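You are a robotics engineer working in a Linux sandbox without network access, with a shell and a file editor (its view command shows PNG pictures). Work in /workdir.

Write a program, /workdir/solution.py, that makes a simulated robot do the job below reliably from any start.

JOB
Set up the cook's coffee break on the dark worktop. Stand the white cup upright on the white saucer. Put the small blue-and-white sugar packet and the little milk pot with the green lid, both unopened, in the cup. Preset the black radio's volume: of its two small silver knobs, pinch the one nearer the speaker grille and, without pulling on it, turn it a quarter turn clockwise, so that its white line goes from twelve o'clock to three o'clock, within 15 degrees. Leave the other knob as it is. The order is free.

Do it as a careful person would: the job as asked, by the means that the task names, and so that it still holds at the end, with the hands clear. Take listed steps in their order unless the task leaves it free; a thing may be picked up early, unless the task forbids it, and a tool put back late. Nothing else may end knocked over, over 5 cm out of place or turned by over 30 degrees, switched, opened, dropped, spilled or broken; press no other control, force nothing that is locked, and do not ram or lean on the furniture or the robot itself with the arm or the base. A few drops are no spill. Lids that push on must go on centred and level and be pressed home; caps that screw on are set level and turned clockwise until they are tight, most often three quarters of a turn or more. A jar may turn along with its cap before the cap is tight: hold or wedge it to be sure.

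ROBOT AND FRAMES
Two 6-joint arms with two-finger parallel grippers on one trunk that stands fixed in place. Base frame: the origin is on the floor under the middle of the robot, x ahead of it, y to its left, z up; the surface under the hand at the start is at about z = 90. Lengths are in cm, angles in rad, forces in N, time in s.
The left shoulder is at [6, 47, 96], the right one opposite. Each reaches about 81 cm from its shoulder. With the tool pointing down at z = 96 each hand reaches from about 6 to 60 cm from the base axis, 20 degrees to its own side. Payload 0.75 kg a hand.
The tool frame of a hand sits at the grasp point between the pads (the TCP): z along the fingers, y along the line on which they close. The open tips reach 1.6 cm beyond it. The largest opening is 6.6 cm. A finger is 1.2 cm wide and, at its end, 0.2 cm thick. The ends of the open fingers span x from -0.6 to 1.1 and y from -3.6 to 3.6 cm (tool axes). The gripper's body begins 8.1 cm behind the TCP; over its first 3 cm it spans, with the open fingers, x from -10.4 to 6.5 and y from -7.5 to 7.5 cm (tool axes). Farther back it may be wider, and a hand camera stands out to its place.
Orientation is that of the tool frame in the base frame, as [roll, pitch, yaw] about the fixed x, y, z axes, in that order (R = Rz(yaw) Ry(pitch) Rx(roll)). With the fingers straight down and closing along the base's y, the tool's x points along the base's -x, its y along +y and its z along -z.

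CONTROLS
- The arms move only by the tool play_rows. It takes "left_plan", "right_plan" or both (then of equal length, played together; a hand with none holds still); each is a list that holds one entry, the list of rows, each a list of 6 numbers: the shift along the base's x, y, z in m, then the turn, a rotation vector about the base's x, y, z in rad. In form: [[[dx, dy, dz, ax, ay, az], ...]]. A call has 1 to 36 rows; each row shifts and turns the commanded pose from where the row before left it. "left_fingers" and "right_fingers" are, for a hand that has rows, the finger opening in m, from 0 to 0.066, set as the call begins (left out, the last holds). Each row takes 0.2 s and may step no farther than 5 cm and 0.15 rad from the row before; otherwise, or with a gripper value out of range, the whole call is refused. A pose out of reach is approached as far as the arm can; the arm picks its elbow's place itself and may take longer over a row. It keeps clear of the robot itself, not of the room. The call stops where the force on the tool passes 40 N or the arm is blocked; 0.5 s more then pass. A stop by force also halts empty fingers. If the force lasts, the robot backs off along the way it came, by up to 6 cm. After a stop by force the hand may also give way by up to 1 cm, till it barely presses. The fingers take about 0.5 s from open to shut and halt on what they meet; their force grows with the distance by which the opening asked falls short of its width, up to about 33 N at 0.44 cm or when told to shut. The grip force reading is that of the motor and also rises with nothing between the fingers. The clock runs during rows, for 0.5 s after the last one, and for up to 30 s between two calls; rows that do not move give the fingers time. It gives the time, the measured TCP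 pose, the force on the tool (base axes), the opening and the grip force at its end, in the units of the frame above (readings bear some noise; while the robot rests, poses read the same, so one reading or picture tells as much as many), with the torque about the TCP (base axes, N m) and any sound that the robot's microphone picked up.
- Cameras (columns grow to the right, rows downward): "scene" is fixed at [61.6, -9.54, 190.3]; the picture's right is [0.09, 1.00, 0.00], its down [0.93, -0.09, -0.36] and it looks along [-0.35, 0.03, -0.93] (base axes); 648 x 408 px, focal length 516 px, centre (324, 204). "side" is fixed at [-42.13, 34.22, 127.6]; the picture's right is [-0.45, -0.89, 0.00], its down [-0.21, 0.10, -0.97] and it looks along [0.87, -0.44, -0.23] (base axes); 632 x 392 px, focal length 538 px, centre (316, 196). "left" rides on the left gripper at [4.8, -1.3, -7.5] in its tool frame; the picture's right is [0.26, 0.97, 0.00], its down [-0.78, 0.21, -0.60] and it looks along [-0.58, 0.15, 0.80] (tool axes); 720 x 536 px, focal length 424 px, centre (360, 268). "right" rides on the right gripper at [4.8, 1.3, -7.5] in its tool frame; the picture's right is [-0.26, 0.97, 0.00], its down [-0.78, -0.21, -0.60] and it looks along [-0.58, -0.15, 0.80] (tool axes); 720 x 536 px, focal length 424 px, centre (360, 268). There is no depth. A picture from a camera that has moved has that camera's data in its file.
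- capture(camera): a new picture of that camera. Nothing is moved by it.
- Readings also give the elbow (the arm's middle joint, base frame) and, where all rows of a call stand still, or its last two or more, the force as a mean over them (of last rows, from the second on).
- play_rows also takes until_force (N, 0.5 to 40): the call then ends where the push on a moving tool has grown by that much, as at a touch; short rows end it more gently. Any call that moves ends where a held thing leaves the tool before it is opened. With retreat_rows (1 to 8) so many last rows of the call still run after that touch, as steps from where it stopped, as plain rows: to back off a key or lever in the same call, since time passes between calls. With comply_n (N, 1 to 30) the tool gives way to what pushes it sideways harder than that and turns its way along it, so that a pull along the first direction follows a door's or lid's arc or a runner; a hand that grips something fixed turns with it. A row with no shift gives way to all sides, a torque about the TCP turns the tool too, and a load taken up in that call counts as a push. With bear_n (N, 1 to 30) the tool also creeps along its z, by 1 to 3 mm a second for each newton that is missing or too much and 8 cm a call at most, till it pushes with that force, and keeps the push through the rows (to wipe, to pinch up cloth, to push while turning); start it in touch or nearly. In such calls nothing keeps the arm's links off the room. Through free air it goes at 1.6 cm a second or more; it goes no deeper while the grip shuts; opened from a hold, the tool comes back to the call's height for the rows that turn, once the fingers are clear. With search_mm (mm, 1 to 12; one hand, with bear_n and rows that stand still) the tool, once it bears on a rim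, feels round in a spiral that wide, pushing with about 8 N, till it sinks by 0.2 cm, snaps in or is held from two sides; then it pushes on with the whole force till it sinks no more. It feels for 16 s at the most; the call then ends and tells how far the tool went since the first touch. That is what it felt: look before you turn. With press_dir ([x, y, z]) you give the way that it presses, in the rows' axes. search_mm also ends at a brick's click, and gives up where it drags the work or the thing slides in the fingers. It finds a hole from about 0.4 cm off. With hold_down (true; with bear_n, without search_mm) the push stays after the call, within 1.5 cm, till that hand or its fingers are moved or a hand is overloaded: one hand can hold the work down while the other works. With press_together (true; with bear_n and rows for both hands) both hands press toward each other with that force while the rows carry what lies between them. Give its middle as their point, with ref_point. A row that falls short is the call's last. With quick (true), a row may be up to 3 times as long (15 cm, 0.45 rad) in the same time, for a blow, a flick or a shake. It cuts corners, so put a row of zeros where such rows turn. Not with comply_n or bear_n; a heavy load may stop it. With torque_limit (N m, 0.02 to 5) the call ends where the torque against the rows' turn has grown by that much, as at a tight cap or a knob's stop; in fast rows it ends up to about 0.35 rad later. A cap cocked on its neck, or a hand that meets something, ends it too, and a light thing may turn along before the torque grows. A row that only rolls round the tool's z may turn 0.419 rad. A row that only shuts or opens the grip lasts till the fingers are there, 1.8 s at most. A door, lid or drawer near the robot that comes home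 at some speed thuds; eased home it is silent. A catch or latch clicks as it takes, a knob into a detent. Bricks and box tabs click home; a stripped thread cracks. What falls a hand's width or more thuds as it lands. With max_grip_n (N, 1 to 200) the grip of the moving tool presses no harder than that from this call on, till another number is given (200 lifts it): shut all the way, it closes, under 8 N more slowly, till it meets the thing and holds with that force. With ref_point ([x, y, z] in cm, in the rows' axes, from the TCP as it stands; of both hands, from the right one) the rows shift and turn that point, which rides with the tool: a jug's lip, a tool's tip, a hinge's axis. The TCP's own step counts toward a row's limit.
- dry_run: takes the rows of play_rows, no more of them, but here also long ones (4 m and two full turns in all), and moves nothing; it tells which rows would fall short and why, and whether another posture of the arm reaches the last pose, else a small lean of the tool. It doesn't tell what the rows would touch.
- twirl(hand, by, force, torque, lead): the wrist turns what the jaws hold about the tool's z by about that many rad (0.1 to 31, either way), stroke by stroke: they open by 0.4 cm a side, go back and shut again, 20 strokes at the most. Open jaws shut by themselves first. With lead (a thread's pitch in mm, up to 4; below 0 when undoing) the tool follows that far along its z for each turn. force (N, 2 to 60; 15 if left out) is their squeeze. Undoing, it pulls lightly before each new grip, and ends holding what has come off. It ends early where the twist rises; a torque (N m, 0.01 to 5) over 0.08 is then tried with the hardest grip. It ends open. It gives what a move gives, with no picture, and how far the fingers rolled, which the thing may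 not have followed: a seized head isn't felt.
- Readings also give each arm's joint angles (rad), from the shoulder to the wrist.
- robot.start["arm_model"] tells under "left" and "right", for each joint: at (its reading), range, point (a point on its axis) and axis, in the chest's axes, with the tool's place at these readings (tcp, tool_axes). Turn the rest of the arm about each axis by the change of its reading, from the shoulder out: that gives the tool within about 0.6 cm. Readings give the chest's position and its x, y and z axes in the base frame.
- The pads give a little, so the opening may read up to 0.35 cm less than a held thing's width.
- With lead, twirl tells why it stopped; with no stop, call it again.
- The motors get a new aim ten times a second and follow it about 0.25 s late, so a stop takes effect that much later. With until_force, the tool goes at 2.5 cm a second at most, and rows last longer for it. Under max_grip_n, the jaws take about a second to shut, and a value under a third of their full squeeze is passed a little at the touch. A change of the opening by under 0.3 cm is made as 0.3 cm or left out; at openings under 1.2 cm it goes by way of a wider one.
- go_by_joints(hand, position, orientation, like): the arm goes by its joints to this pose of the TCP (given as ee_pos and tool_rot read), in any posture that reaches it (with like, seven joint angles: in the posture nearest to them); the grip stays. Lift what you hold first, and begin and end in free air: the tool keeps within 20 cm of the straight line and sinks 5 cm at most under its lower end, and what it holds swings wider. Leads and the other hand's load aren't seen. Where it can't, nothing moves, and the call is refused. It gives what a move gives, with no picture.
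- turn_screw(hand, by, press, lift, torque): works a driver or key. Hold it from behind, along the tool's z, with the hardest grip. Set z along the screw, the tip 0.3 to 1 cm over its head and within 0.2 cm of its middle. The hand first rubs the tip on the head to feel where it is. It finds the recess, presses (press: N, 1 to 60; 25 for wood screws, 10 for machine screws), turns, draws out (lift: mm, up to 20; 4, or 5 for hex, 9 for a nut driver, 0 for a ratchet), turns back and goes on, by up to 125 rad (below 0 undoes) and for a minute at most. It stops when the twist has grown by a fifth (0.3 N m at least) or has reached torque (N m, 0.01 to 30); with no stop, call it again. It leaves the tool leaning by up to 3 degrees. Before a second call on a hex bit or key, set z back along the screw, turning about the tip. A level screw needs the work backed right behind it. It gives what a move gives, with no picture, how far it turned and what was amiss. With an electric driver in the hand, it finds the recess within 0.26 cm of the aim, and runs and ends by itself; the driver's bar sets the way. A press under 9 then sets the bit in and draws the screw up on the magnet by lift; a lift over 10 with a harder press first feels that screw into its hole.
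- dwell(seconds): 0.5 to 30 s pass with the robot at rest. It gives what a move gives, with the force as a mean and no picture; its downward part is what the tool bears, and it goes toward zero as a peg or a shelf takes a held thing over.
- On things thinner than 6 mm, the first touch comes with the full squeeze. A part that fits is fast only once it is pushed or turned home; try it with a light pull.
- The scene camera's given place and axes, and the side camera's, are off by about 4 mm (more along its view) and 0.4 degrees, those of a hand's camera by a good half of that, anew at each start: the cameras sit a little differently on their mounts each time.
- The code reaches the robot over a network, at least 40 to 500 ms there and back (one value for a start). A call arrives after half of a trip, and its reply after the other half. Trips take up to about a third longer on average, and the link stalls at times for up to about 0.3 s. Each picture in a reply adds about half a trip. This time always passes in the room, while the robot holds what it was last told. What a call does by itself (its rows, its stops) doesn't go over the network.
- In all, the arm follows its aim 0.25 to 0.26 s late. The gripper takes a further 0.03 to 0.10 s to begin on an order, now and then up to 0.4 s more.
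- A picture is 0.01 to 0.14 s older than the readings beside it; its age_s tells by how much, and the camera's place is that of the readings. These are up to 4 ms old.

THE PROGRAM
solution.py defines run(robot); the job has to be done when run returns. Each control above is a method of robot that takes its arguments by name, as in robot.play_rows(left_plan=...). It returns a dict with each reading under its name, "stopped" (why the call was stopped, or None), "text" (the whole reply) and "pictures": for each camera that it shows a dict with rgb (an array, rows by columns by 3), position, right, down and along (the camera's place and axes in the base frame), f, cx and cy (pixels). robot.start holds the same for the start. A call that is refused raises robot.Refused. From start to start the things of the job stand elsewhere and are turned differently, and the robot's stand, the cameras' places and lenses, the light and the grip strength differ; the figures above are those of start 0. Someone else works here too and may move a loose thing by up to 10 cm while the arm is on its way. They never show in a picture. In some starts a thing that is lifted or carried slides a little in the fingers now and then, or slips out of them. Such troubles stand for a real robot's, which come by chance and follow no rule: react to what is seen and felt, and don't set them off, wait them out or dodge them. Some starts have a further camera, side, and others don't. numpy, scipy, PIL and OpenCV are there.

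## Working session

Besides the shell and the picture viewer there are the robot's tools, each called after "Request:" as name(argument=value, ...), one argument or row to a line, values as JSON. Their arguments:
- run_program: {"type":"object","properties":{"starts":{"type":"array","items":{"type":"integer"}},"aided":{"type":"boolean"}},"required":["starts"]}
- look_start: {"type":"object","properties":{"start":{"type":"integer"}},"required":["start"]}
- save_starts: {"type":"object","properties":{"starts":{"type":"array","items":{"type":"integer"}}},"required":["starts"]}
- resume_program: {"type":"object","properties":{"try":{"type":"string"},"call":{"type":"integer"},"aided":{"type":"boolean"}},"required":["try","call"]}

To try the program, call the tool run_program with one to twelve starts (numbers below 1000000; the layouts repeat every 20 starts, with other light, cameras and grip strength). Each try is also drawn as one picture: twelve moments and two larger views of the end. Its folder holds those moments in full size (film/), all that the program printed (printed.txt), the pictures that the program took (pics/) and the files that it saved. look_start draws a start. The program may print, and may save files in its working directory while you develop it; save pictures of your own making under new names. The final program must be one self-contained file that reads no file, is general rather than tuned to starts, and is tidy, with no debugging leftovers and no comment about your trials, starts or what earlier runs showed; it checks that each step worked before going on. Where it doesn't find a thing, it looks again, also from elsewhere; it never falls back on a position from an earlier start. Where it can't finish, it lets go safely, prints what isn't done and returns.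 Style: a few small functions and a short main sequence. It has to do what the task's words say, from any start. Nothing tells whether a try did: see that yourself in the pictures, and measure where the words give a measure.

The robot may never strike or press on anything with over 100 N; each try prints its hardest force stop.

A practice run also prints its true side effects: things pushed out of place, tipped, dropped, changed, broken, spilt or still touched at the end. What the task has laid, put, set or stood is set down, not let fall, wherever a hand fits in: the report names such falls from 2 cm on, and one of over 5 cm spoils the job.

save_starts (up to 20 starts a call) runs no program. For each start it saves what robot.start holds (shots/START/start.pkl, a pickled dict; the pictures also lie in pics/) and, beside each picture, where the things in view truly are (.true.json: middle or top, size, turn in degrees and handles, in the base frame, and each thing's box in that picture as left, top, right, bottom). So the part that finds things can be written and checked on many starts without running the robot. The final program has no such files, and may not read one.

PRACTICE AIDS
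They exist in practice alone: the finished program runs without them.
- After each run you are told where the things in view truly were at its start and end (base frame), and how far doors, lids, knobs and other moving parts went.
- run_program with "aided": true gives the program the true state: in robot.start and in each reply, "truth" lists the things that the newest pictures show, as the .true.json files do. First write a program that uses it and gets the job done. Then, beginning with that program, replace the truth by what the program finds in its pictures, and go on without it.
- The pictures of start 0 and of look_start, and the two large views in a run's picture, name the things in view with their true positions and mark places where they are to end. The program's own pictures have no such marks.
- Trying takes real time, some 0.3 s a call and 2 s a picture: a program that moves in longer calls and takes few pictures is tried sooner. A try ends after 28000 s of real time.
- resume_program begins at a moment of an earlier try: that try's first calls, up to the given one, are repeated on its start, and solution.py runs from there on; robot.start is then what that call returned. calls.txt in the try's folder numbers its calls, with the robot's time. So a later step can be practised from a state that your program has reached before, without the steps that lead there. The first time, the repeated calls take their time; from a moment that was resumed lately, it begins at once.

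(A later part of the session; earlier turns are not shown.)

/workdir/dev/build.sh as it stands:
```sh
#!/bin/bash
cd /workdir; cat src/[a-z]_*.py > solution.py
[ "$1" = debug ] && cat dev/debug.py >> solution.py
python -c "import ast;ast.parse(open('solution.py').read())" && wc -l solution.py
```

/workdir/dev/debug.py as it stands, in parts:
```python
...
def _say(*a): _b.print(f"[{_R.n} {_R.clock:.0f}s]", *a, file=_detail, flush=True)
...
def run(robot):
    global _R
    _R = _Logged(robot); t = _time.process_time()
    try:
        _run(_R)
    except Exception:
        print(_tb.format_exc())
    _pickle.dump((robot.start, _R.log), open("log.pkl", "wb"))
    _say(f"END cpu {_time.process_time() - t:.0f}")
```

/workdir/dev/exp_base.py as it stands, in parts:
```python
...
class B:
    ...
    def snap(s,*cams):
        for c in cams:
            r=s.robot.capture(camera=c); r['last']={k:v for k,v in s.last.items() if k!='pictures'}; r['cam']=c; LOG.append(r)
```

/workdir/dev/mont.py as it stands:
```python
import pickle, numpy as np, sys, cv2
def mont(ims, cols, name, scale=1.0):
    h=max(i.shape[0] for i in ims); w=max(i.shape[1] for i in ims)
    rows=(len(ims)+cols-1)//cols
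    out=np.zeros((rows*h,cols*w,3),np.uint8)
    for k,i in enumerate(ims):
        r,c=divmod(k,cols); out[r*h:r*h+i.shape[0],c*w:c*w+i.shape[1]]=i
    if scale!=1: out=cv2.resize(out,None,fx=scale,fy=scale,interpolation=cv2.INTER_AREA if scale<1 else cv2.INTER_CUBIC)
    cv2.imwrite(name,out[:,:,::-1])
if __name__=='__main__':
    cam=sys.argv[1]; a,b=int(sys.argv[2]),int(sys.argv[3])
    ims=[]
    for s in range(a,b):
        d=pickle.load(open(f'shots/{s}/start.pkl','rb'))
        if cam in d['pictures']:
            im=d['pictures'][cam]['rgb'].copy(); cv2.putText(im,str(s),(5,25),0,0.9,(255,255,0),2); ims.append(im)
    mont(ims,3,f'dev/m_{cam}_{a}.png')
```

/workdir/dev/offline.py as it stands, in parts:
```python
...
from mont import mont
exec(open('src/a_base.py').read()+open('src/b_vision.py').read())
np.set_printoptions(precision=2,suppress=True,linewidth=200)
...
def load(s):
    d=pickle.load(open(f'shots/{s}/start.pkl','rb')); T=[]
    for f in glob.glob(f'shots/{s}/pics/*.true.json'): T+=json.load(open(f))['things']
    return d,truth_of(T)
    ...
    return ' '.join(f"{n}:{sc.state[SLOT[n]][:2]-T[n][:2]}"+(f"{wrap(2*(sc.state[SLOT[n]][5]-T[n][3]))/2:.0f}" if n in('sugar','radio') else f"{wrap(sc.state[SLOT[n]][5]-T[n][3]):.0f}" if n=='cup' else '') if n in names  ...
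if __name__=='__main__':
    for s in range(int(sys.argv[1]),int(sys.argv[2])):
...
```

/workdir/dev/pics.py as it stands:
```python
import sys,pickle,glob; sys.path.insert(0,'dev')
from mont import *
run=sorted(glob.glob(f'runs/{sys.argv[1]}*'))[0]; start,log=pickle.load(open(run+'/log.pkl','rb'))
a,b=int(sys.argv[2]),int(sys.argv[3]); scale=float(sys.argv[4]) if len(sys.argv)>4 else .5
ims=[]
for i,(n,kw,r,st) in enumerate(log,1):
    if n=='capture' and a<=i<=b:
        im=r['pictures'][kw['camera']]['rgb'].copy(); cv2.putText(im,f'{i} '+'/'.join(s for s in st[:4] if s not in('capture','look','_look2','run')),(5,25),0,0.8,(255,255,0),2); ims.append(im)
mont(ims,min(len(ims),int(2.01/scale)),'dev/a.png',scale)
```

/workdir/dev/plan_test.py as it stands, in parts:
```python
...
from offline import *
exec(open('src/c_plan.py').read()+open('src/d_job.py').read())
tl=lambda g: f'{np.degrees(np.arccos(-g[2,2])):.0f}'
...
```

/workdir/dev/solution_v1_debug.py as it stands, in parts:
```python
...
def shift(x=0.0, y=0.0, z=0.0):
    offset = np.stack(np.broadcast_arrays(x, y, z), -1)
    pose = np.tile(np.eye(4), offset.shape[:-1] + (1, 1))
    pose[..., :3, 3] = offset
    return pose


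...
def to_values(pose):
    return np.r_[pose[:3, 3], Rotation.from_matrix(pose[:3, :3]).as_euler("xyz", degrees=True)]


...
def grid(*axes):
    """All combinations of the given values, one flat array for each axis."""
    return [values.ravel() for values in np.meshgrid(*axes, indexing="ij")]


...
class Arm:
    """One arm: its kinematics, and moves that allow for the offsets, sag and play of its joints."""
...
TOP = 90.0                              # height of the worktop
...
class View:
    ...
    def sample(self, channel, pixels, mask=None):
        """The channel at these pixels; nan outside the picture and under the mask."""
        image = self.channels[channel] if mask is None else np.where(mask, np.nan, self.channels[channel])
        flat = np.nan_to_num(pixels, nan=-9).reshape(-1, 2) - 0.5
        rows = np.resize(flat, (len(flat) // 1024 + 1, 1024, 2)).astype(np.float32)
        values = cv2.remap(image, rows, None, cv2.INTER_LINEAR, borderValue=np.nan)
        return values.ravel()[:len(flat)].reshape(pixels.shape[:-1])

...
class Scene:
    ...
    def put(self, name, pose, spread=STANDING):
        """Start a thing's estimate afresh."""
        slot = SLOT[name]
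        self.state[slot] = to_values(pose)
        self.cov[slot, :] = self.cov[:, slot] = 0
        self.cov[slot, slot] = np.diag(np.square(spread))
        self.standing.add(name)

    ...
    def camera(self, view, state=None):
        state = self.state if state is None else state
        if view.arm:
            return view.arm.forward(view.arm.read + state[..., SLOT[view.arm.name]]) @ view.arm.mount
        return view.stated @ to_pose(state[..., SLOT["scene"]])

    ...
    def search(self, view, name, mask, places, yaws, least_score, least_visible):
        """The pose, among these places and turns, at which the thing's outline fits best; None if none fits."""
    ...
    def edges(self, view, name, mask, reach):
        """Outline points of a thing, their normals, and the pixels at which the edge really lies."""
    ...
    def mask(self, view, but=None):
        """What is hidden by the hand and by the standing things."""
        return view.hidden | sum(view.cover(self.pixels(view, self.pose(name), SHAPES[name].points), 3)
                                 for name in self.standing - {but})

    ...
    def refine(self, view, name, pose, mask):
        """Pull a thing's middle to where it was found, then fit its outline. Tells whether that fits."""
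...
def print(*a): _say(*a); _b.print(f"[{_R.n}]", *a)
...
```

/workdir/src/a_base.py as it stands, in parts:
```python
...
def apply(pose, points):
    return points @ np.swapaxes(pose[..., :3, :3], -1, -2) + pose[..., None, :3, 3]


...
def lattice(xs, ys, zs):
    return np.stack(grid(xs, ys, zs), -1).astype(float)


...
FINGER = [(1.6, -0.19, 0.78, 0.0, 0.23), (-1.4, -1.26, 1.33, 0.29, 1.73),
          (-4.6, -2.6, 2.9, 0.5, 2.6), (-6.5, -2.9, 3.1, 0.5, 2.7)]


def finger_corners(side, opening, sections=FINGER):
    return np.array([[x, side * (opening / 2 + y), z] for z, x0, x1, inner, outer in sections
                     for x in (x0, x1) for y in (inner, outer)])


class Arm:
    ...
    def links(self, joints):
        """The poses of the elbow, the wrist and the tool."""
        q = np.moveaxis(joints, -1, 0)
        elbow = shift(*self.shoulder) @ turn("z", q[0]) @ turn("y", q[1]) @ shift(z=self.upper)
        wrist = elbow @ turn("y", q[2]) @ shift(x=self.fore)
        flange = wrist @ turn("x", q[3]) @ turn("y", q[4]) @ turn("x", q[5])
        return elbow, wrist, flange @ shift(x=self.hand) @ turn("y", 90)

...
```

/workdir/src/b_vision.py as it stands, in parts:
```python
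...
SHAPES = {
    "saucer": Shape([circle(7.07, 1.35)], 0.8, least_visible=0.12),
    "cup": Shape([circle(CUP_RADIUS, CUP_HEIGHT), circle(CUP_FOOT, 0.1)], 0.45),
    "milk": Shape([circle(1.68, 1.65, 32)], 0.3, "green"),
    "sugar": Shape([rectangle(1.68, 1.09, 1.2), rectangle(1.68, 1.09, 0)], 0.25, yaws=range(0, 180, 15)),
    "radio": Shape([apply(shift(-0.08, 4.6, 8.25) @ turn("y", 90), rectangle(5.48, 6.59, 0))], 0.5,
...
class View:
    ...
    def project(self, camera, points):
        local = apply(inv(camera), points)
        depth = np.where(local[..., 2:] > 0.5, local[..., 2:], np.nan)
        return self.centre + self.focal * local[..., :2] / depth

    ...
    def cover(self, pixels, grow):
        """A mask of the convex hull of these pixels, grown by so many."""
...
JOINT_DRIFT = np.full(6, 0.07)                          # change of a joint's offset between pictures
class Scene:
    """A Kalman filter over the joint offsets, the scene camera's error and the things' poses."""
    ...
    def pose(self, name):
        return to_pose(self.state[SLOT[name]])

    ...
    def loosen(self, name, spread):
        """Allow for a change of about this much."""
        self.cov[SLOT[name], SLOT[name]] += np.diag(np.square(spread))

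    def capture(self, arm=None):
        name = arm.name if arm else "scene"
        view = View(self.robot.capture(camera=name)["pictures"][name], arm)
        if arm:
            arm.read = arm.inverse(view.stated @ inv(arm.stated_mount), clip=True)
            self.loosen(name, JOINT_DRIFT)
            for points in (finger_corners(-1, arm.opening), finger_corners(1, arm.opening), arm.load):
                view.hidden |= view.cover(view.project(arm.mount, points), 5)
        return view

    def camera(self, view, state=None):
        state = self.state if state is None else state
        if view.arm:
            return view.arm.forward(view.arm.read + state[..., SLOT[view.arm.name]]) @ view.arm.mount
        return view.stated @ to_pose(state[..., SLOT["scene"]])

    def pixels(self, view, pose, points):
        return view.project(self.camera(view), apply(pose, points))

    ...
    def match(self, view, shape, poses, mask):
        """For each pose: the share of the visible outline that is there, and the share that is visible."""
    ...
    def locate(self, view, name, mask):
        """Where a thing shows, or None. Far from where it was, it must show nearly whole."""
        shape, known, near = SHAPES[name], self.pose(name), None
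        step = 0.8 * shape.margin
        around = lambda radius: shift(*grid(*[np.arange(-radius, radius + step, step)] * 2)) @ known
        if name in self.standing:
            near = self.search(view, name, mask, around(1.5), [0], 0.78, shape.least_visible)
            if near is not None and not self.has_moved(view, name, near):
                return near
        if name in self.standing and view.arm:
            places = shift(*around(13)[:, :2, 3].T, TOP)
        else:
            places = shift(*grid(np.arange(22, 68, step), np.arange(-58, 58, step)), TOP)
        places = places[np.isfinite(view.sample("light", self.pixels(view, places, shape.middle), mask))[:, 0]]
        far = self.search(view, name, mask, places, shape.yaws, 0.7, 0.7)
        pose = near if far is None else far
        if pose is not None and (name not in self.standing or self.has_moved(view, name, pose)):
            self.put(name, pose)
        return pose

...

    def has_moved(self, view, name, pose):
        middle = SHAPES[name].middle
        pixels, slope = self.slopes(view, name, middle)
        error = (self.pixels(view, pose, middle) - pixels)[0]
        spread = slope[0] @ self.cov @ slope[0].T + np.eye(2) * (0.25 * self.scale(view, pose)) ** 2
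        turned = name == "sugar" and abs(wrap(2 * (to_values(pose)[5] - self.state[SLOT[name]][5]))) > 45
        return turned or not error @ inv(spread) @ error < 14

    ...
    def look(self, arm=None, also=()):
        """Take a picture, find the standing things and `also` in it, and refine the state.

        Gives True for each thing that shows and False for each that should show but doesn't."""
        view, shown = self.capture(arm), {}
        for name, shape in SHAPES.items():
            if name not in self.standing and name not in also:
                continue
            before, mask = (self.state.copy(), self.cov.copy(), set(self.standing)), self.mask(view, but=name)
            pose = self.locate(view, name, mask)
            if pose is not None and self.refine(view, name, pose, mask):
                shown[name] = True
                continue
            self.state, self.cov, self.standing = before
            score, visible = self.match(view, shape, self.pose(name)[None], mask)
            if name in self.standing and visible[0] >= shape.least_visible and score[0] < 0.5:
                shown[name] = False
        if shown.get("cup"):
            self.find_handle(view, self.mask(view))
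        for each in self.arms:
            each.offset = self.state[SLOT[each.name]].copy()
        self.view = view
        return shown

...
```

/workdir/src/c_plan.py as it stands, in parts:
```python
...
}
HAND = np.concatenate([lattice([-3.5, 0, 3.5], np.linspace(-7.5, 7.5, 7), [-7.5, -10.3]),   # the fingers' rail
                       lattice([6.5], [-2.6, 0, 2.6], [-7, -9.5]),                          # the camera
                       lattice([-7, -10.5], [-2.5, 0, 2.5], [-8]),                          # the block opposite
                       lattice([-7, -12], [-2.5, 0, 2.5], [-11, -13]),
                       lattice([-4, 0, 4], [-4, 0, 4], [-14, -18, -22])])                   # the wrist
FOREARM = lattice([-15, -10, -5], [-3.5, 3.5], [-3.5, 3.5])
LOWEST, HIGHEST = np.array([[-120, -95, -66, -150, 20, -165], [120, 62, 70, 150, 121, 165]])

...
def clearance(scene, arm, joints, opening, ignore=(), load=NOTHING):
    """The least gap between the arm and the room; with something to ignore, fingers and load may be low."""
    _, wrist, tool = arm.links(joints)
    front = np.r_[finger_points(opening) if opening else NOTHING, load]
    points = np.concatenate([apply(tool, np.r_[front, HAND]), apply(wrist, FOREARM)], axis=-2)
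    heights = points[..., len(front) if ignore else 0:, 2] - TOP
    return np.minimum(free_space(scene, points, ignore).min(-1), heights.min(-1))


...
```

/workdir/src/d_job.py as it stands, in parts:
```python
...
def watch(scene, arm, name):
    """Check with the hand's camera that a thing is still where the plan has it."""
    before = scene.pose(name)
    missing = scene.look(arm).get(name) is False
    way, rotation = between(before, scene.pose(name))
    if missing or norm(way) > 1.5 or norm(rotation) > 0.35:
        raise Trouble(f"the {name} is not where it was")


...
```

View /workdir/dev/a.png

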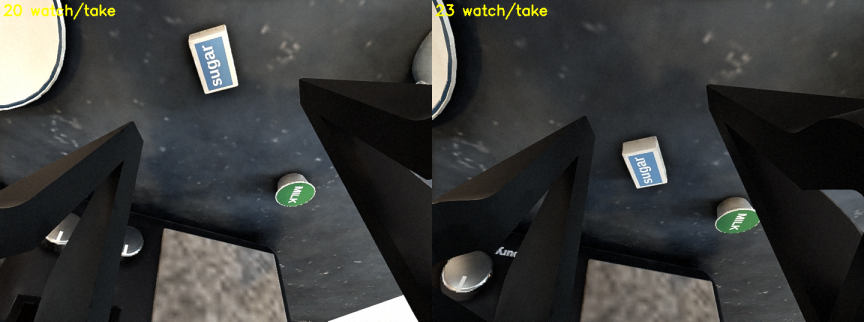

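```bash
cd /workdir; python - <<'E'
def sub(p,a,b):
    s=open(p).read(); assert s.count(a)==1,(p,a,s.count(a)); open(p,'w').write(s.replace(a,b))
sub('src/c_plan.py','''HAND = np.concatenate([lattice([-3.5, 0, 3.5], np.linspace(-7.5, 7.5, 7), [-7.5, -10.3]),   # the fingers' rail
                       lattice([6.5], [-2.6, 0, 2.6], [-7, -9.5]),                          # the camera
                       lattice([-7, -10.5], [-2.5, 0, 2.5], [-8]),                          # the block opposite
                       lattice([-7, -12], [-2.5, 0, 2.5], [-11, -13]),
                       lattice([-4, 0, 4], [-4, 0, 4], [-14, -18, -22])])                   # the wrist
FOREARM = lattice([-15, -10, -5], [-3.5, 3.5], [-3.5, 3.5])
''','')
sub('src/c_plan.py','np.r_[front, HAND]','np.vstack([front, *HAND])')
sub('src/a_base.py','''          (-4.6, -2.6, 2.9, 0.5, 2.6), (-6.5, -2.9, 3.1, 0.5, 2.7)]
''','''          (-4.6, -2.6, 2.9, 0.5, 2.6), (-6.5, -2.9, 3.1, 0.5, 2.7)]
HAND = [lattice([-3.5, 0, 3.5], np.linspace(-7.5, 7.5, 7), [-7.5, -10.3]),          # the fingers' rail
        lattice([3.5, 6.5], [-2.6, 0, 2.6], [-7, -9.5]),                            # the camera
        np.r_[lattice([-3.5, -7, -10.5], [-2.5, 0, 2.5], [-8]), lattice([-7, -12], [-2.5, 0, 2.5], [-11, -13])],
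        lattice([-4, 0, 4], [-4, 0, 4], [-14, -18, -22])]                           # the wrist
FOREARM = lattice([-28, -15, -10, -5, 0], [-3.5, 3.5], [-3.5, 3.5])
''')
sub('src/b_vision.py','''            self.loosen(name, JOINT_DRIFT)
            for points in (finger_corners(-1, arm.opening), finger_corners(1, arm.opening), arm.load):
                view.hidden |= view.cover(view.project(arm.mount, points), 5)
        return view
''','''            self.loosen(name, JOINT_DRIFT)
        for each in [arm] if arm else self.arms:
            _, wrist, tool = each.links(each.joints)
            parts = [finger_corners(-1, each.opening), finger_corners(1, each.opening), each.load]
            if not arm:
                parts += [*HAND, apply(inv(tool) @ wrist, FOREARM)]
            for points in parts:
                view.hidden |= view.cover(self.pixels(view, tool, points), 5 if arm else 3)
        return view
''')
sub('src/b_vision.py','''            if near is not None and not self.has_moved(view, name, near):
                return near
''','''            if not (self.is_gone(view, name, mask) if near is None else self.has_moved(view, name, near)):
                return near
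''')
sub('src/b_vision.py','''            score, visible = self.match(view, shape, self.pose(name)[None], mask)
            if name in self.standing and visible[0] >= shape.least_visible and score[0] < 0.5:
                shown[name] = False
''','''            if name in self.standing and self.is_gone(view, name, mask):
                shown[name] = False
''')
sub('src/b_vision.py','''        for name, shape in SHAPES.items():
            if name not in self.standing and name not in also:''','''        for name in SHAPES:
            if name not in self.standing and name not in also:''')
sub('src/b_vision.py','''    def has_moved(self''','''    def is_gone(self, view, name, mask):
        score, visible = self.match(view, SHAPES[name], self.pose(name)[None], mask)
        return visible[0] >= SHAPES[name].least_visible and score[0] < 0.5

    def has_moved(self''')
sub('src/d_job.py','''    """Check with the hand's camera that a thing is still where the plan has it."""
    before = scene.pose(name)
    missing = scene.look(arm).get(name) is False
''','''    """Check with the hand's camera, or else from above, that a thing is still where the plan has it."""
    before, shown = scene.pose(name), scene.look(arm).get(name)
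    missing = (scene.look().get(name) if shown is None else shown) is False
''')
sub('dev/debug.py','''_tilt =''','''_snaps = []
def _snap(s):
    return dict(state=s.state.copy(), cov=s.cov.copy(), standing=set(s.standing), in_cup=set(s.in_cup),
                arms=[{k: copy.copy(v) for k, v in a.__dict__.items() if k != "robot"} for a in s.arms])
_look0 = Scene.look
def _wlook(s, arm=None, also=()):
    b = _snap(s); r = _look0(s, arm, also); _snaps.append((_R.n, arm.name if arm else None, set(also), b, _snap(s), r)); return r
Scene.look = _wlook
_tilt =''')
sub('dev/debug.py','''    _say(f"END''','''    _pickle.dump(_snaps, open("snaps.pkl", "wb"))
    _say(f"END''')
E
dev/build.sh debug; python dev/offline.py 0 3 | cut -c1-200
```

```text
1124 solution.py
0 0.2 7.5s saucer:[-0.02 -0.02] cup:[-0.01 -0.18]-3 milk:[-0.   -0.12] sugar:[-0.1  -0.07]-2
1 0.1 6.4s saucer:[0.03 0.01] cup:[0.21 0.18]-3 milk:[0.27 0.16] sugar:[0.12 0.19]-1
2 0.1 5.6s saucer:[0.18 0.3 ] cup:[0.3  0.29]1 milk:[0.4  0.22] sugar:[0.36 0.21]-0
```

Request:
run_program(
  starts=[2,4,7,9,12,19],
  aided=true,
)

```text
start 2: the program ran to its end; ended at 264 s after 101 calls; force stops 0; side effects: none; picture: runs/012_start2/film.png
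truly, at the start (base frame, cm): coffee cup middle [31.2, -5.6, 93.3], turned 61.0 degrees; saucer by the waffle iron middle [35.9, -39.3, 90.9], turned 9.0 degrees; sugar cube pack middle [33.8, -16.7, 90.6], turned -126.0 degrees; milk portion middle [45.0, -10.2, 90.8], turned 156.0 degrees; radio volume knob middle [54.1, -20.2, 95.6], turned to 0.0 degrees (shut 0.0, open 270.0); radio tuning knob middle [54.1, -24.9, 95.6], turned to 0.0 degrees (shut 0.0, open 270.0); kettle switch middle [57.9, -56.0, 93.8], turned to 0.0 degrees (shut 0.0, open 14.0); radio cord middle [61.3, -32.4, 91.3]; radio middle [59.2, -15.0, 99.6], turned -90.0 degrees; kettle lid middle [68.9, -57.4, 111.5], turned to -0.0 degrees (shut 0.0, open 82.0); radio plug middle [70.0, -37.0, 92.1], turned -89.0 degrees; kettle middle [67.2, -59.6, 101.4], turned -125.0 degrees; far cupboard right drawer middle [46.0, -54.1, 76.4], slid to 0.0 (shut 0.0, open 39.0)
truly, at the end (base frame, cm): coffee cup middle [36.4, -38.1, 94.1], turned 69.0 degrees; saucer by the waffle iron middle [35.9, -39.3, 90.9], turned 9.0 degrees; sugar cube pack middle [36.0, -39.8, 92.0], turned -114.0 degrees; milk portion middle [36.2, -40.2, 93.4], turned 127.0 degrees; radio volume knob middle [54.2, -20.2, 95.6], turned to 90.5 degrees (shut 0.0, open 270.0); kettle switch middle [57.9, -56.0, 93.8], turned to 0.0 degrees (shut 0.0, open 14.0); radio tuning knob middle [54.2, -24.9, 95.6], turned to 0.0 degrees (shut 0.0, open 270.0); far cupboard right drawer middle [46.0, -54.1, 76.4], slid to 0.0 (shut 0.0, open 39.0); radio cord middle [61.3, -32.4, 91.3]; kettle lid middle [68.9, -57.4, 111.5], turned to -0.0 degrees (shut 0.0, open 82.0)
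truly, parts that move: radio volume knob turns from 0 (shut) to 270 (open) degrees: 0 at the start, 0 to 90.5 on the way, 90.5 at the end; radio tuning knob turns from 0 (shut) to 270 (open) degrees: 0 at the start, 0 to 0 on the way, 0 at the end; kettle switch turns from 0 (shut) to 14 (open) degrees: 0 at the start, 0 to 0 on the way, 0 at the end; kettle lid turns from 0 (shut) to 82 (open) degrees: -0 at the start, -0 to -0 on the way, -0 at the end; far cupboard right drawer slides from 0 (shut) to 390 (open) mm: 0 at the start, 0 to 0 on the way, 0 at the end; far cupboard left drawer slides from 0 (shut) to 390 (open) mm: 0 at the start, 0 to 0 on the way, 0 at the end
[101] Done: the sugar packet in the cup
[101] Done: the milk pot in the cup
[101] Done: the cup on the saucer
[101] Done: the volume knob at three o'clock

start 4: the program ran to its end; ended at 252 s after 107 calls; force stops 0; side effects: none; picture: runs/012_start4/film.png
truly, at the start (base frame, cm): coffee cup middle [43.6, 29.5, 93.3], turned 53.0 degrees; saucer by the waffle iron middle [40.4, -5.9, 90.9], turned -72.0 degrees; sugar cube pack middle [44.8, 17.1, 90.6], turned 83.0 degrees; milk portion middle [55.8, 19.5, 90.8], turned 102.0 degrees; radio volume knob middle [59.1, 14.8, 95.6], turned to 0.0 degrees (shut 0.0, open 270.0); radio middle [64.2, 20.0, 99.6], turned -90.0 degrees; radio tuning knob middle [59.1, 10.1, 95.6], turned to 0.0 degrees (shut 0.0, open 270.0)
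truly, at the end (base frame, cm): coffee cup middle [42.4, -5.8, 94.1], turned 9.0 degrees; saucer by the waffle iron middle [40.4, -5.9, 90.9], turned -72.0 degrees; sugar cube pack middle [40.5, -5.8, 92.0], turned -61.0 degrees; milk portion middle [40.7, -6.8, 93.4], turned -138.0 degrees; radio volume knob middle [59.2, 14.7, 95.6], turned to 90.4 degrees (shut 0.0, open 270.0)
truly, parts that move: radio volume knob turns from 0 (shut) to 270 (open) degrees: 0 at the start, 0 to 90.5 on the way, 90.4 at the end; radio tuning knob turns from 0 (shut) to 270 (open) degrees: 0 at the start, 0 to 0 on the way, 0 at the end; far cupboard left drawer slides from 0 (shut) to 390 (open) mm: 0 at the start, 0 to 0 on the way, 0 at the end; far cupboard right drawer slides from 0 (shut) to 390 (open) mm: 0 at the start, 0 to 0 on the way, 0 at the end; kettle switch turns from 0 (shut) to 14 (open) degrees: 0 at the start, 0 to 0 on the way, 0 at the end; kettle lid turns from 0 (shut) to 82 (open) degrees: -0 at the start, -0 to -0 on the way, -0 at the end
[107] Done: the sugar packet in the cup
[107] Done: the milk pot in the cup
[107] Done: the cup on the saucer
[107] Done: the volume knob at three o'clock

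start 7: the program ran to its end; ended at 282 s after 120 calls; force stops 0; side effects: none; picture: runs/012_start7/film.png
truly, at the start (base frame, cm): coffee cup middle [35.5, 6.1, 93.3], turned 91.0 degrees; saucer by the waffle iron middle [40.4, -24.3, 90.9], turned 40.0 degrees; sugar cube pack middle [32.1, -6.3, 90.6], turned 74.0 degrees; milk portion middle [49.5, 3.6, 90.8], turned 153.0 degrees; radio volume knob middle [54.1, -10.2, 95.6], turned to 0.0 degrees (shut 0.0, open 270.0); radio tuning knob middle [54.1, -14.9, 95.6], turned to 0.0 degrees (shut 0.0, open 270.0); radio middle [59.2, -5.0, 99.6], turned -90.0 degrees; radio cord middle [61.3, -22.4, 91.3]; kettle switch middle [57.9, -46.0, 93.8], turned to 0.0 degrees (shut 0.0, open 14.0)
truly, at the end (base frame, cm): coffee cup middle [40.8, -22.8, 94.1], turned 84.0 degrees; saucer by the waffle iron middle [40.4, -24.3, 90.9], turned 40.0 degrees; sugar cube pack middle [40.7, -24.1, 92.0], turned 51.0 degrees; milk portion middle [39.8, -24.7, 93.4], turned -66.0 degrees; radio volume knob middle [54.1, -10.2, 95.6], turned to 90.1 degrees (shut 0.0, open 270.0); kettle switch middle [57.9, -46.0, 93.8], turned to 0.0 degrees (shut 0.0, open 14.0); far cupboard right drawer middle [46.0, -44.1, 76.4], slid to 0.0 (shut 0.0, open 39.0); kettle lid middle [68.9, -47.3, 111.5], turned to -0.0 degrees (shut 0.0, open 82.0); kettle middle [67.2, -49.6, 101.4], turned -125.0 degrees
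truly, parts that move: radio volume knob turns from 0 (shut) to 270 (open) degrees: 0 at the start, 0 to 90.1 on the way, 90.1 at the end; radio tuning knob turns from 0 (shut) to 270 (open) degrees: 0 at the start, 0 to 0 on the way, 0 at the end; kettle switch turns from 0 (shut) to 14 (open) degrees: 0 at the start, 0 to 0 on the way, 0 at the end; far cupboard right drawer slides from 0 (shut) to 390 (open) mm: 0 at the start, 0 to 0 on the way, 0 at the end; kettle lid turns from 0 (shut) to 82 (open) degrees: -0 at the start, -0 to -0 on the way, -0 at the end; far cupboard left drawer slides from 0 (shut) to 390 (open) mm: 0 at the start, 0 to 0 on the way, 0 at the end
[120] Done: the sugar packet in the cup
[120] Done: the milk pot in the cup
[120] Done: the cup on the saucer
[120] Done: the volume knob at three o'clock

start 9: the program ran to its end; ended at 361 s after 157 calls; force stops 0; side effects: none; picture: runs/012_start9/film.png
truly, at the start (base frame, cm): coffee cup middle [50.0, -1.9, 93.3], turned 179.0 degrees; saucer by the waffle iron middle [38.4, -35.5, 90.9], turned -175.0 degrees; sugar cube pack middle [49.2, -14.8, 90.6], turned 23.0 degrees; milk portion middle [38.0, -14.2, 90.8], turned 104.0 degrees; radio volume knob middle [59.1, -15.2, 95.6], turned to 0.0 degrees (shut 0.0, open 270.0); radio tuning knob middle [59.1, -19.9, 95.6], turned to 0.0 degrees (shut 0.0, open 270.0); radio cord middle [66.3, -27.4, 91.3]; kettle switch middle [62.9, -51.0, 93.8], turned to 0.0 degrees (shut 0.0, open 14.0); radio middle [64.2, -10.0, 99.6], turned -90.0 degrees
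truly, at the end (base frame, cm): coffee cup middle [37.4, -35.3, 94.1], turned -173.0 degrees; saucer by the waffle iron middle [38.4, -35.5, 90.9], turned -175.0 degrees; sugar cube pack middle [39.1, -34.7, 92.0], turned -125.0 degrees; milk portion middle [38.4, -34.5, 93.4], turned 36.0 degrees; radio volume knob middle [59.1, -15.2, 95.6], turned to 90.5 degrees (shut 0.0, open 270.0); kettle switch middle [62.9, -51.0, 93.8], turned to 0.0 degrees (shut 0.0, open 14.0); far cupboard right drawer middle [51.0, -49.1, 76.4], slid to 0.0 (shut 0.0, open 39.0)
truly, parts that move: radio volume knob turns from 0 (shut) to 270 (open) degrees: 0 at the start, 0 to 90.5 on the way, 90.5 at the end; radio tuning knob turns from 0 (shut) to 270 (open) degrees: 0 at the start, 0 to 0 on the way, 0 at the end; kettle switch turns from 0 (shut) to 14 (open) degrees: 0 at the start, 0 to 0 on the way, 0 at the end; far cupboard right drawer slides from 0 (shut) to 390 (open) mm: 0 at the start, 0 to 0 on the way, 0 at the end; far cupboard left drawer slides from 0 (shut) to 390 (open) mm: 0 at the start, 0 to 0 on the way, 0 at the end; kettle lid turns from 0 (shut) to 82 (open) degrees: -0 at the start, -0 to -0 on the way, -0 at the end
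[36] Looking again, since not found: radio
[157] Done: the sugar packet in the cup
[157] Done: the milk pot in the cup
[157] Done: the cup on the saucer
[157] Done: the volume knob at three o'clock

start 12: the program ran to its end; ended at 264 s after 115 calls; force stops 0; side effects: none; picture: runs/012_start12/film.png
truly, at the start (base frame, cm): coffee cup middle [43.9, 4.4, 93.3], turned 11.0 degrees; saucer by the waffle iron middle [39.1, -22.4, 90.9], turned -58.0 degrees; sugar cube pack middle [33.0, -6.7, 90.6], turned 31.0 degrees; milk portion middle [42.0, -6.1, 90.8], turned -80.0 degrees; radio volume knob middle [54.1, -10.2, 95.6], turned to 0.0 degrees (shut 0.0, open 270.0); radio tuning knob middle [54.1, -14.9, 95.6], turned to 0.0 degrees (shut 0.0, open 270.0); radio middle [59.2, -5.0, 99.6], turned -90.0 degrees; radio cord middle [61.3, -22.4, 91.3]; kettle switch middle [57.9, -46.0, 93.8], turned to 0.0 degrees (shut 0.0, open 14.0)
truly, at the end (base frame, cm): coffee cup middle [41.4, -22.2, 94.1], turned 4.0 degrees; saucer by the waffle iron middle [39.1, -22.4, 90.9], turned -58.0 degrees; sugar cube pack middle [40.0, -22.2, 92.0], turned 48.0 degrees; milk portion middle [40.6, -22.2, 93.4], turned -96.0 degrees; radio volume knob middle [54.1, -10.2, 95.6], turned to 89.9 degrees (shut 0.0, open 270.0); kettle switch middle [57.9, -46.0, 93.8], turned to 0.0 degrees (shut 0.0, open 14.0); far cupboard right drawer middle [46.0, -44.1, 76.4], slid to 0.0 (shut 0.0, open 39.0); kettle middle [67.2, -49.6, 101.4], turned -125.0 degrees
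truly, parts that move: radio volume knob turns from 0 (shut) to 270 (open) degrees: 0 at the start, 0 to 89.9 on the way, 89.9 at the end; radio tuning knob turns from 0 (shut) to 270 (open) degrees: 0 at the start, 0 to 0 on the way, 0 at the end; kettle switch turns from 0 (shut) to 14 (open) degrees: 0 at the start, 0 to 0 on the way, 0 at the end; far cupboard right drawer slides from 0 (shut) to 390 (open) mm: 0 at the start, 0 to 0 on the way, 0 at the end; far cupboard left drawer slides from 0 (shut) to 390 (open) mm: 0 at the start, 0 to 0 on the way, 0 at the end
[115] Done: the sugar packet in the cup
[115] Done: the milk pot in the cup
[115] Done: the cup on the saucer
[115] Done: the volume knob at three o'clock

start 19: the program ran to its end; ended at 550 s after 180 calls; force stops 0; side effects: none; picture: runs/012_start19/film.png
truly, at the start (base frame, cm): coffee cup middle [44.8, 5.2, 93.3], turned 7.0 degrees; saucer by the waffle iron middle [32.5, -27.8, 90.9], turned 47.0 degrees; sugar cube pack middle [36.0, -9.4, 90.6], turned -103.0 degrees; milk portion middle [47.8, -6.5, 90.8], turned 98.0 degrees; radio volume knob middle [54.1, -10.2, 95.6], turned to 0.0 degrees (shut 0.0, open 270.0); radio tuning knob middle [54.1, -14.9, 95.6], turned to 0.0 degrees (shut 0.0, open 270.0); radio middle [59.2, -5.0, 99.6], turned -90.0 degrees
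truly, at the end (base frame, cm): coffee cup middle [34.4, -27.1, 94.1], turned 6.0 degrees; saucer by the waffle iron middle [32.5, -27.8, 90.9], turned 47.0 degrees; sugar cube pack middle [33.0, -27.3, 92.0], turned -41.0 degrees; milk portion middle [32.7, -27.4, 93.4], turned 121.0 degrees; radio volume knob middle [54.1, -10.2, 95.6], turned to 0.0 degrees (shut 0.0, open 270.0); kettle switch middle [57.9, -46.0, 93.8], turned to 0.0 degrees (shut 0.0, open 14.0); far cupboard right drawer middle [46.0, -44.1, 76.4], slid to 0.0 (shut 0.0, open 39.0); kettle lid middle [68.9, -47.4, 111.5], turned to -0.0 degrees (shut 0.0, open 82.0); kettle middle [67.2, -49.6, 101.4], turned -125.0 degrees
truly, parts that move: radio volume knob turns from 0 (shut) to 270 (open) degrees: 0 at the start, 0 to 0 on the way, 0 at the end; radio tuning knob turns from 0 (shut) to 270 (open) degrees: 0 at the start, 0 to 0 on the way, 0 at the end; far cupboard right drawer slides from 0 (shut) to 390 (open) mm: 0 at the start, 0 to 0 on the way, 0 at the end; kettle lid turns from 0 (shut) to 82 (open) degrees: -0 at the start, -0 to -0 on the way, -0 at the end; kettle switch turns from 0 (shut) to 14 (open) degrees: 0 at the start, 0 to 0 on the way, 0 at the end; far cupboard left drawer slides from 0 (shut) to 390 (open) mm: 0 at the start, 0 to 0 on the way, 0 at the end
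[95] Looking again, since the knob's line does not show
[116] Looking again, since the knob's line does not show
[137] Looking again, since the knob's line does not show
[158] Looking again, since the knob's line does not show
[179] Looking again, since the knob's line does not show
[180] Done: the sugar packet in the cup
[180] Done: the milk pot in the cup
[180] Done: the cup on the saucer
[180] Not done: the volume knob at three o'clock
```

```bash
cd /workdir; cut -c1-170 runs/012_start19/detail.txt | grep -v "grip \|glide " | sed -n '/^\[8[0-9] /,/^\[11[0-9] /p' | head -30; python dev/pics.py 012_start19 88 95 0.66; cp dev/a.png dev/b.png;  cut -c1-170 runs/012_start9/detail.txt | head -24; python dev/pics.py 012_start9 5 36 0.4
```

```text
[81 252s] look watch: right sau[ 32.8 -27.7   7.9]
[87 267s] look move_cup: right sau[ 32.8 -27.7   7.8] cup[ 33.1 -27.3   6.6]
[89 272s] look look_at: right sau[ 32.8 -27.7   7.8] cup[ 33.1 -27.3   6.7]
[91 281s] look look_at: right radio:GONE
[93 285s] look look_at: right radio:GONE
[95 290s] look look_at: right radio:GONE
[95 290s] Looking again, since the knob's line does not show
[97 294s] look survey: scene sau[ 32.9 -27.7   8.1]
[99 302s] look look_at: left sau[ 32.9 -27.7   8.4] cup[ 33.1 -27.1   6.7] rad[ 70.8 -62.8 -21.9]
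[101 305s] look look_at: left sau[ 32.9 -27.7   8.4] cup[ 33.1 -27.1 362.8]
[103 308s] look look_at: left sau[ 32.9 -27.7   8.6] cup[ 33.1 -27.1 366.8] radio:GONE
[106 323s] look look_at: right sau[ 32.9 -27.7   8.7] cup[ 33.2 -27.1 366.1]
[108 328s] look look_at: right sau[ 32.9 -27.7   8.8] cup[ 33.2 -27.1 366.7]
[110 335s] look look_at: right sau[ 32.9 -27.6   9.1] cup[ 33.2 -27.1 370.7] rad[ 65.2 -55.4 -13.6]
[4 4s] look survey: scene sau[ 37.9 -35.8  -4.7] cup[ 51.1  -2.  179.5] mil[ 37.5 -14.5   0.3] sug[ 48.7 -15.1  25.6]
[6 17s] look look_at: left sau[ 37.6 -35.8  -4.8] mil[ 37.3 -14.4   1.3] sug[ 48.5 -15.   24. ]
[8 19s] look look_at: left sau[ 37.7 -35.7  -5. ] mil[ 37.4 -14.4   1. ] sug[ 48.5 -15.   23.8]
[10 22s] look look_at: left sau[ 37.7 -35.7  -4.7] mil[ 37.3 -14.4   1.6] sug[ 48.5 -15.   23.7]
[13 35s] look look_at: right sau[ 38.  -35.6  -4.6] cup[ 51.1  -1.9 180. ] mil[ 37.5 -14.3   2.1] sug[ 48.7 -14.8  23.6]
[15 39s] look look_at: right sau[ 38.1 -35.5  -5.1] cup[ 51.3  -1.8 179.6] mil[ 37.6 -14.2   1.6] sug[ 48.9 -14.8  23.5]
[17 44s] look look_at: right cup[ 51.2  -2.  179.1] mil[ 37.6 -14.3   1.5] sug[ 48.8 -14.9  23.4]
[19 49s] look look_at: right sau[ 37.9 -35.6  -5.5] cup[ 51.1  -2.  178.3] mil[ 37.5 -14.3   1.2] sug[ 48.7 -14.9  23.3]
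[21 53s] look look_at: right cup[ 51.1  -2.  178.9] mil[ 37.5 -14.3   0.8] sug[ 48.7 -14.9  23.3]
[24 64s] look look_at: left cup[ 51.3  -2.2 178.2] sug[ 48.8 -15.1  23.1]
[26 68s] look look_at: left cup[ 51.2  -2.2 178.2]
[29 76s] look look_at: right sau[ 38.  -35.7  -5.6] sug[ 48.9 -15.   23.1]
[31 79s] look look_at: right cup[ 51.3  -2.1 177.9] mil[ 37.7 -14.4   0.8] sug[ 48.9 -15.   23.2]
[34 89s] look look_at: left cup[ 51.3  -2.1 178.3]
[36 92s] look look_at: left 
[36 92s] Looking again, since not found: radio
[38 96s] look survey: scene sau[ 38.  -35.7  -5.7] cup[ 51.3  -2.1 178.5] mil[ 37.7 -14.4   0.8] sug[ 48.9 -15.1  24. ]
[40 102s] look look_at: left sau[ 38.  -35.7  -5.9] mil[ 37.7 -14.4   0.8] sug[ 48.9 -15.   23.4]
[42 105s] look look_at: left sau[ 38.  -35.7  -5.9] mil[ 37.7 -14.4   0.9] sug[ 48.9 -15.   23.3]
[44 108s] look look_at: left sau[ 38.  -35.7  -5.8] mil[ 37.7 -14.4   0.8] sug[ 48.9 -15.   23.3]
[47 120s] look look_at: right sau[ 38.  -35.7  -5.7] cup[ 51.3  -2.1 178.1] mil[ 37.7 -14.4   1. ] sug[ 48.9 -15.   23.4] rad[ 59.8 -10.2  -0.1]
[49 124s] look look_at: right sau[ 38.  -35.7  -5.8] cup[ 51.4  -2.1 178.9] mil[ 37.7 -14.4   0.8] sug[ 48.9 -15.   23.3] rad[ 59.7 -10.2  -0. ]
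[51 129s] look look_at: right mil[ 37.7 -14.4   0.7] sug[ 48.9 -15.   23.3] rad[ 59.7 -10.2  -0. ]
[54 140s] look watch: right mil[ 37.6 -14.4   0.9] sug[ 48.8 -15.   23. ]
```

View /workdir/dev/b.png

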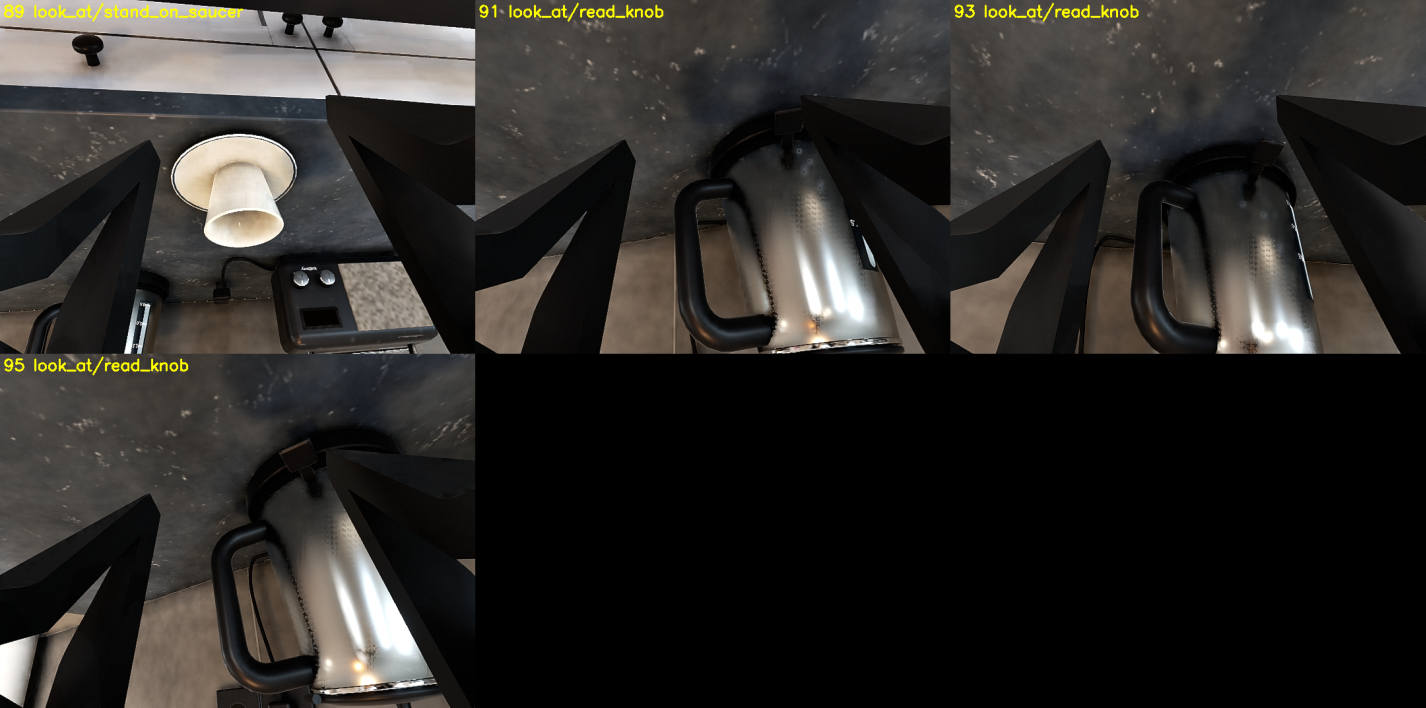

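View /workdir/dev/a.png

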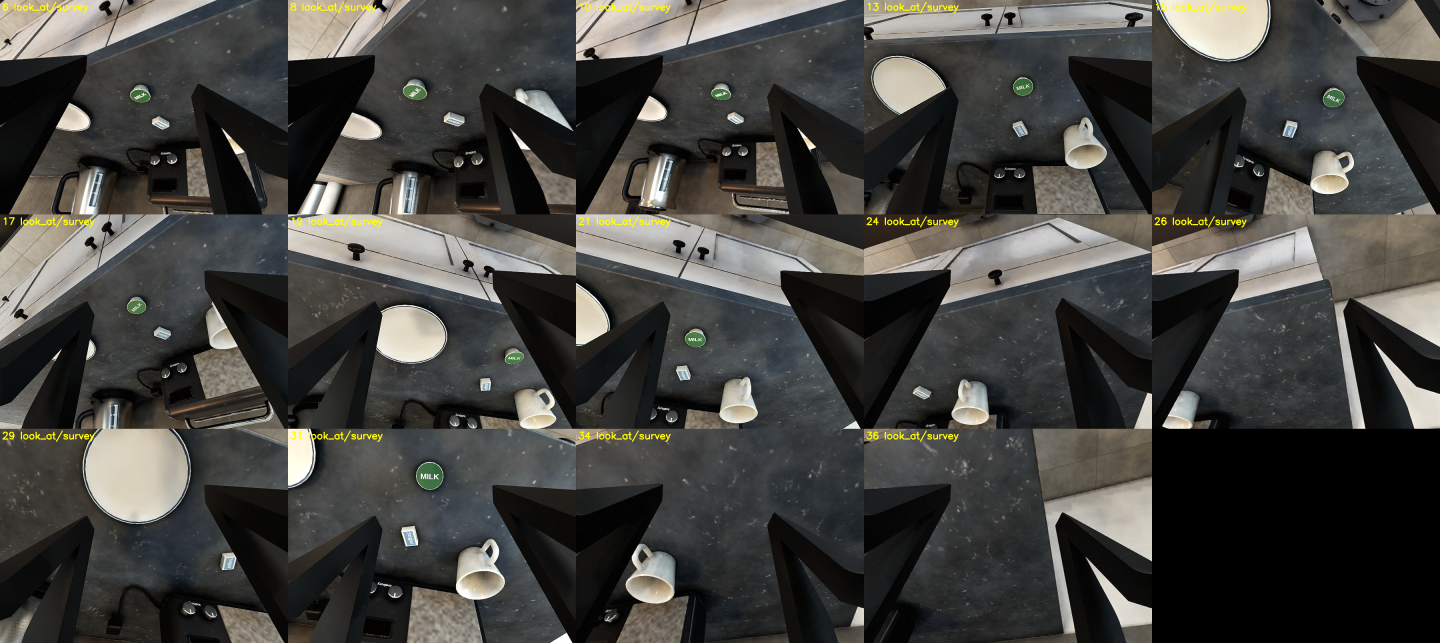

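```bash
cd /workdir; cat > dev/snap.py <<'E'
"""Rebuild the Scene at any logged look of a debug run."""
import pickle,glob,sys,time,copy,numpy as np
np.set_printoptions(precision=2,suppress=True,linewidth=200)
exec(''.join(open(f).read() for f in sorted(glob.glob('src/[a-z]_*.py'))))
NAMES={'coffee cup':'cup','saucer by the waffle iron':'saucer','sugar cube pack':'sugar','milk portion':'milk','radio':'radio'}
class One:
    def __init__(s,start): s.start=start; s.reply=None
    def capture(s,camera): return s.reply
def restore(start,snap,reply):
    sc=Scene.__new__(Scene); sc.robot=One(start); sc.robot.reply=reply; sc.surveyed=True
    sc.state,sc.cov,sc.standing,sc.in_cup=snap['state'].copy(),snap['cov'].copy(),set(snap['standing']),set(snap['in_cup'])
    sc.arms=[]
    for d in snap['arms']:
        a=Arm.__new__(Arm); a.__dict__.update(copy.deepcopy(d)); a.robot=sc.robot; sc.arms.append(a)
    return sc
def truth_of(reply):
    T={}
    for t in reply.get('truth',[]):
        n=NAMES.get(t['name'])
        if n:
            c=np.array(t['centre']); y=t.get('yaw',0)
            if n=='cup': c[:2]-=1.59*np.array([np.cos(np.radians(y)),np.sin(np.radians(y))])
            if n=='radio': c[0]-=4.3; y+=90
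            T[n]=np.r_[c[:2],t['foot_top_z'][0],y,t.get('tilt',0)]
    return T
def looks(run,which='before'):
    run=sorted(glob.glob(f'runs/{run}*'))[0] if not run.startswith('runs/') else run
    start,log=pickle.load(open(run+'/log.pkl','rb')); snaps=pickle.load(open(run+'/snaps.pkl','rb')); T=truth_of(start)
    for n,arm,also,b,a,r in snaps:
        reply=log[n-1][2]; T.update(truth_of(reply))
        sc=restore(start,b if which=='before' else a,reply)
        yield n,sc,{x.name:x for x in sc.arms}.get(arm),also,r,dict(T),log[n-1][3]
E
cat > dev/eval_far.py <<'E'
import sys; sys.path.insert(0,'dev')
from snap import *
from multiprocessing import Pool
def job(run):
    out=[]
    for n,sc,arm,also,r,T,st in looks(run,'after'):
        view=sc.capture(arm)
        for name,shape in SHAPES.items():
            if name not in T or (arm is None and name=='radio'): continue
            base=(sc.state.copy(),sc.cov.copy(),set(sc.standing)); mask=sc.mask(view,but=name)
            step=0.8*shape.margin
            places=shift(*grid(np.arange(22,68,step),np.arange(-58,58,step)),TOP)
            places=places[np.isfinite(view.sample('light',sc.pixels(view,places,shape.middle),mask))[:,0]]
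            d=norm(places[:,:2,3]-T[name][:2],axis=1); lim=4 if name in('radio','saucer') else 2.5
            for kind,pl in (('T',places[d<1.8]),('F',places[d>lim])):
                if kind=='T' and (name not in sc.standing or T[name][2]>90.3): continue
                pose=sc.search(view,name,mask,pl,shape.yaws,0.6,0.5)
                if pose is not None:
                    s0,v0=sc.match(view,shape,pose[None],mask)
                    sc.put(name,pose); ok=sc.refine(view,name,pose,mask); p=sc.pose(name)
                    s1,v1=sc.match(view,shape,p[None],mask)
                    ne=len(sc.edges(view,name,mask,0.2)[0])
                    out.append((run,n,arm is not None,name,kind,s0[0],v0[0],ok,s1[0],v1[0],ne,to_values(p),norm(p[:2,3]-T[name][:2]),sc.camera(view)))
                    sc.state,sc.cov,sc.standing=base[0].copy(),base[1].copy(),set(base[2])
    return out
if __name__=='__main__':
    runs=[r for p in sys.argv[1:] for r in sorted(glob.glob(f'runs/{p}*'))]
    with Pool(2) as p: res=sum(p.map(job,runs,1),[])
    pickle.dump(res,open('dev/far.pkl','wb')); print(len(res))
E
export OMP_NUM_THREADS=1 OPENBLAS_NUM_THREADS=1; time python dev/eval_far.py 012
```

```text
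735
real	4m46.626s
user	7m31.670s
sys	0m38.223s
```

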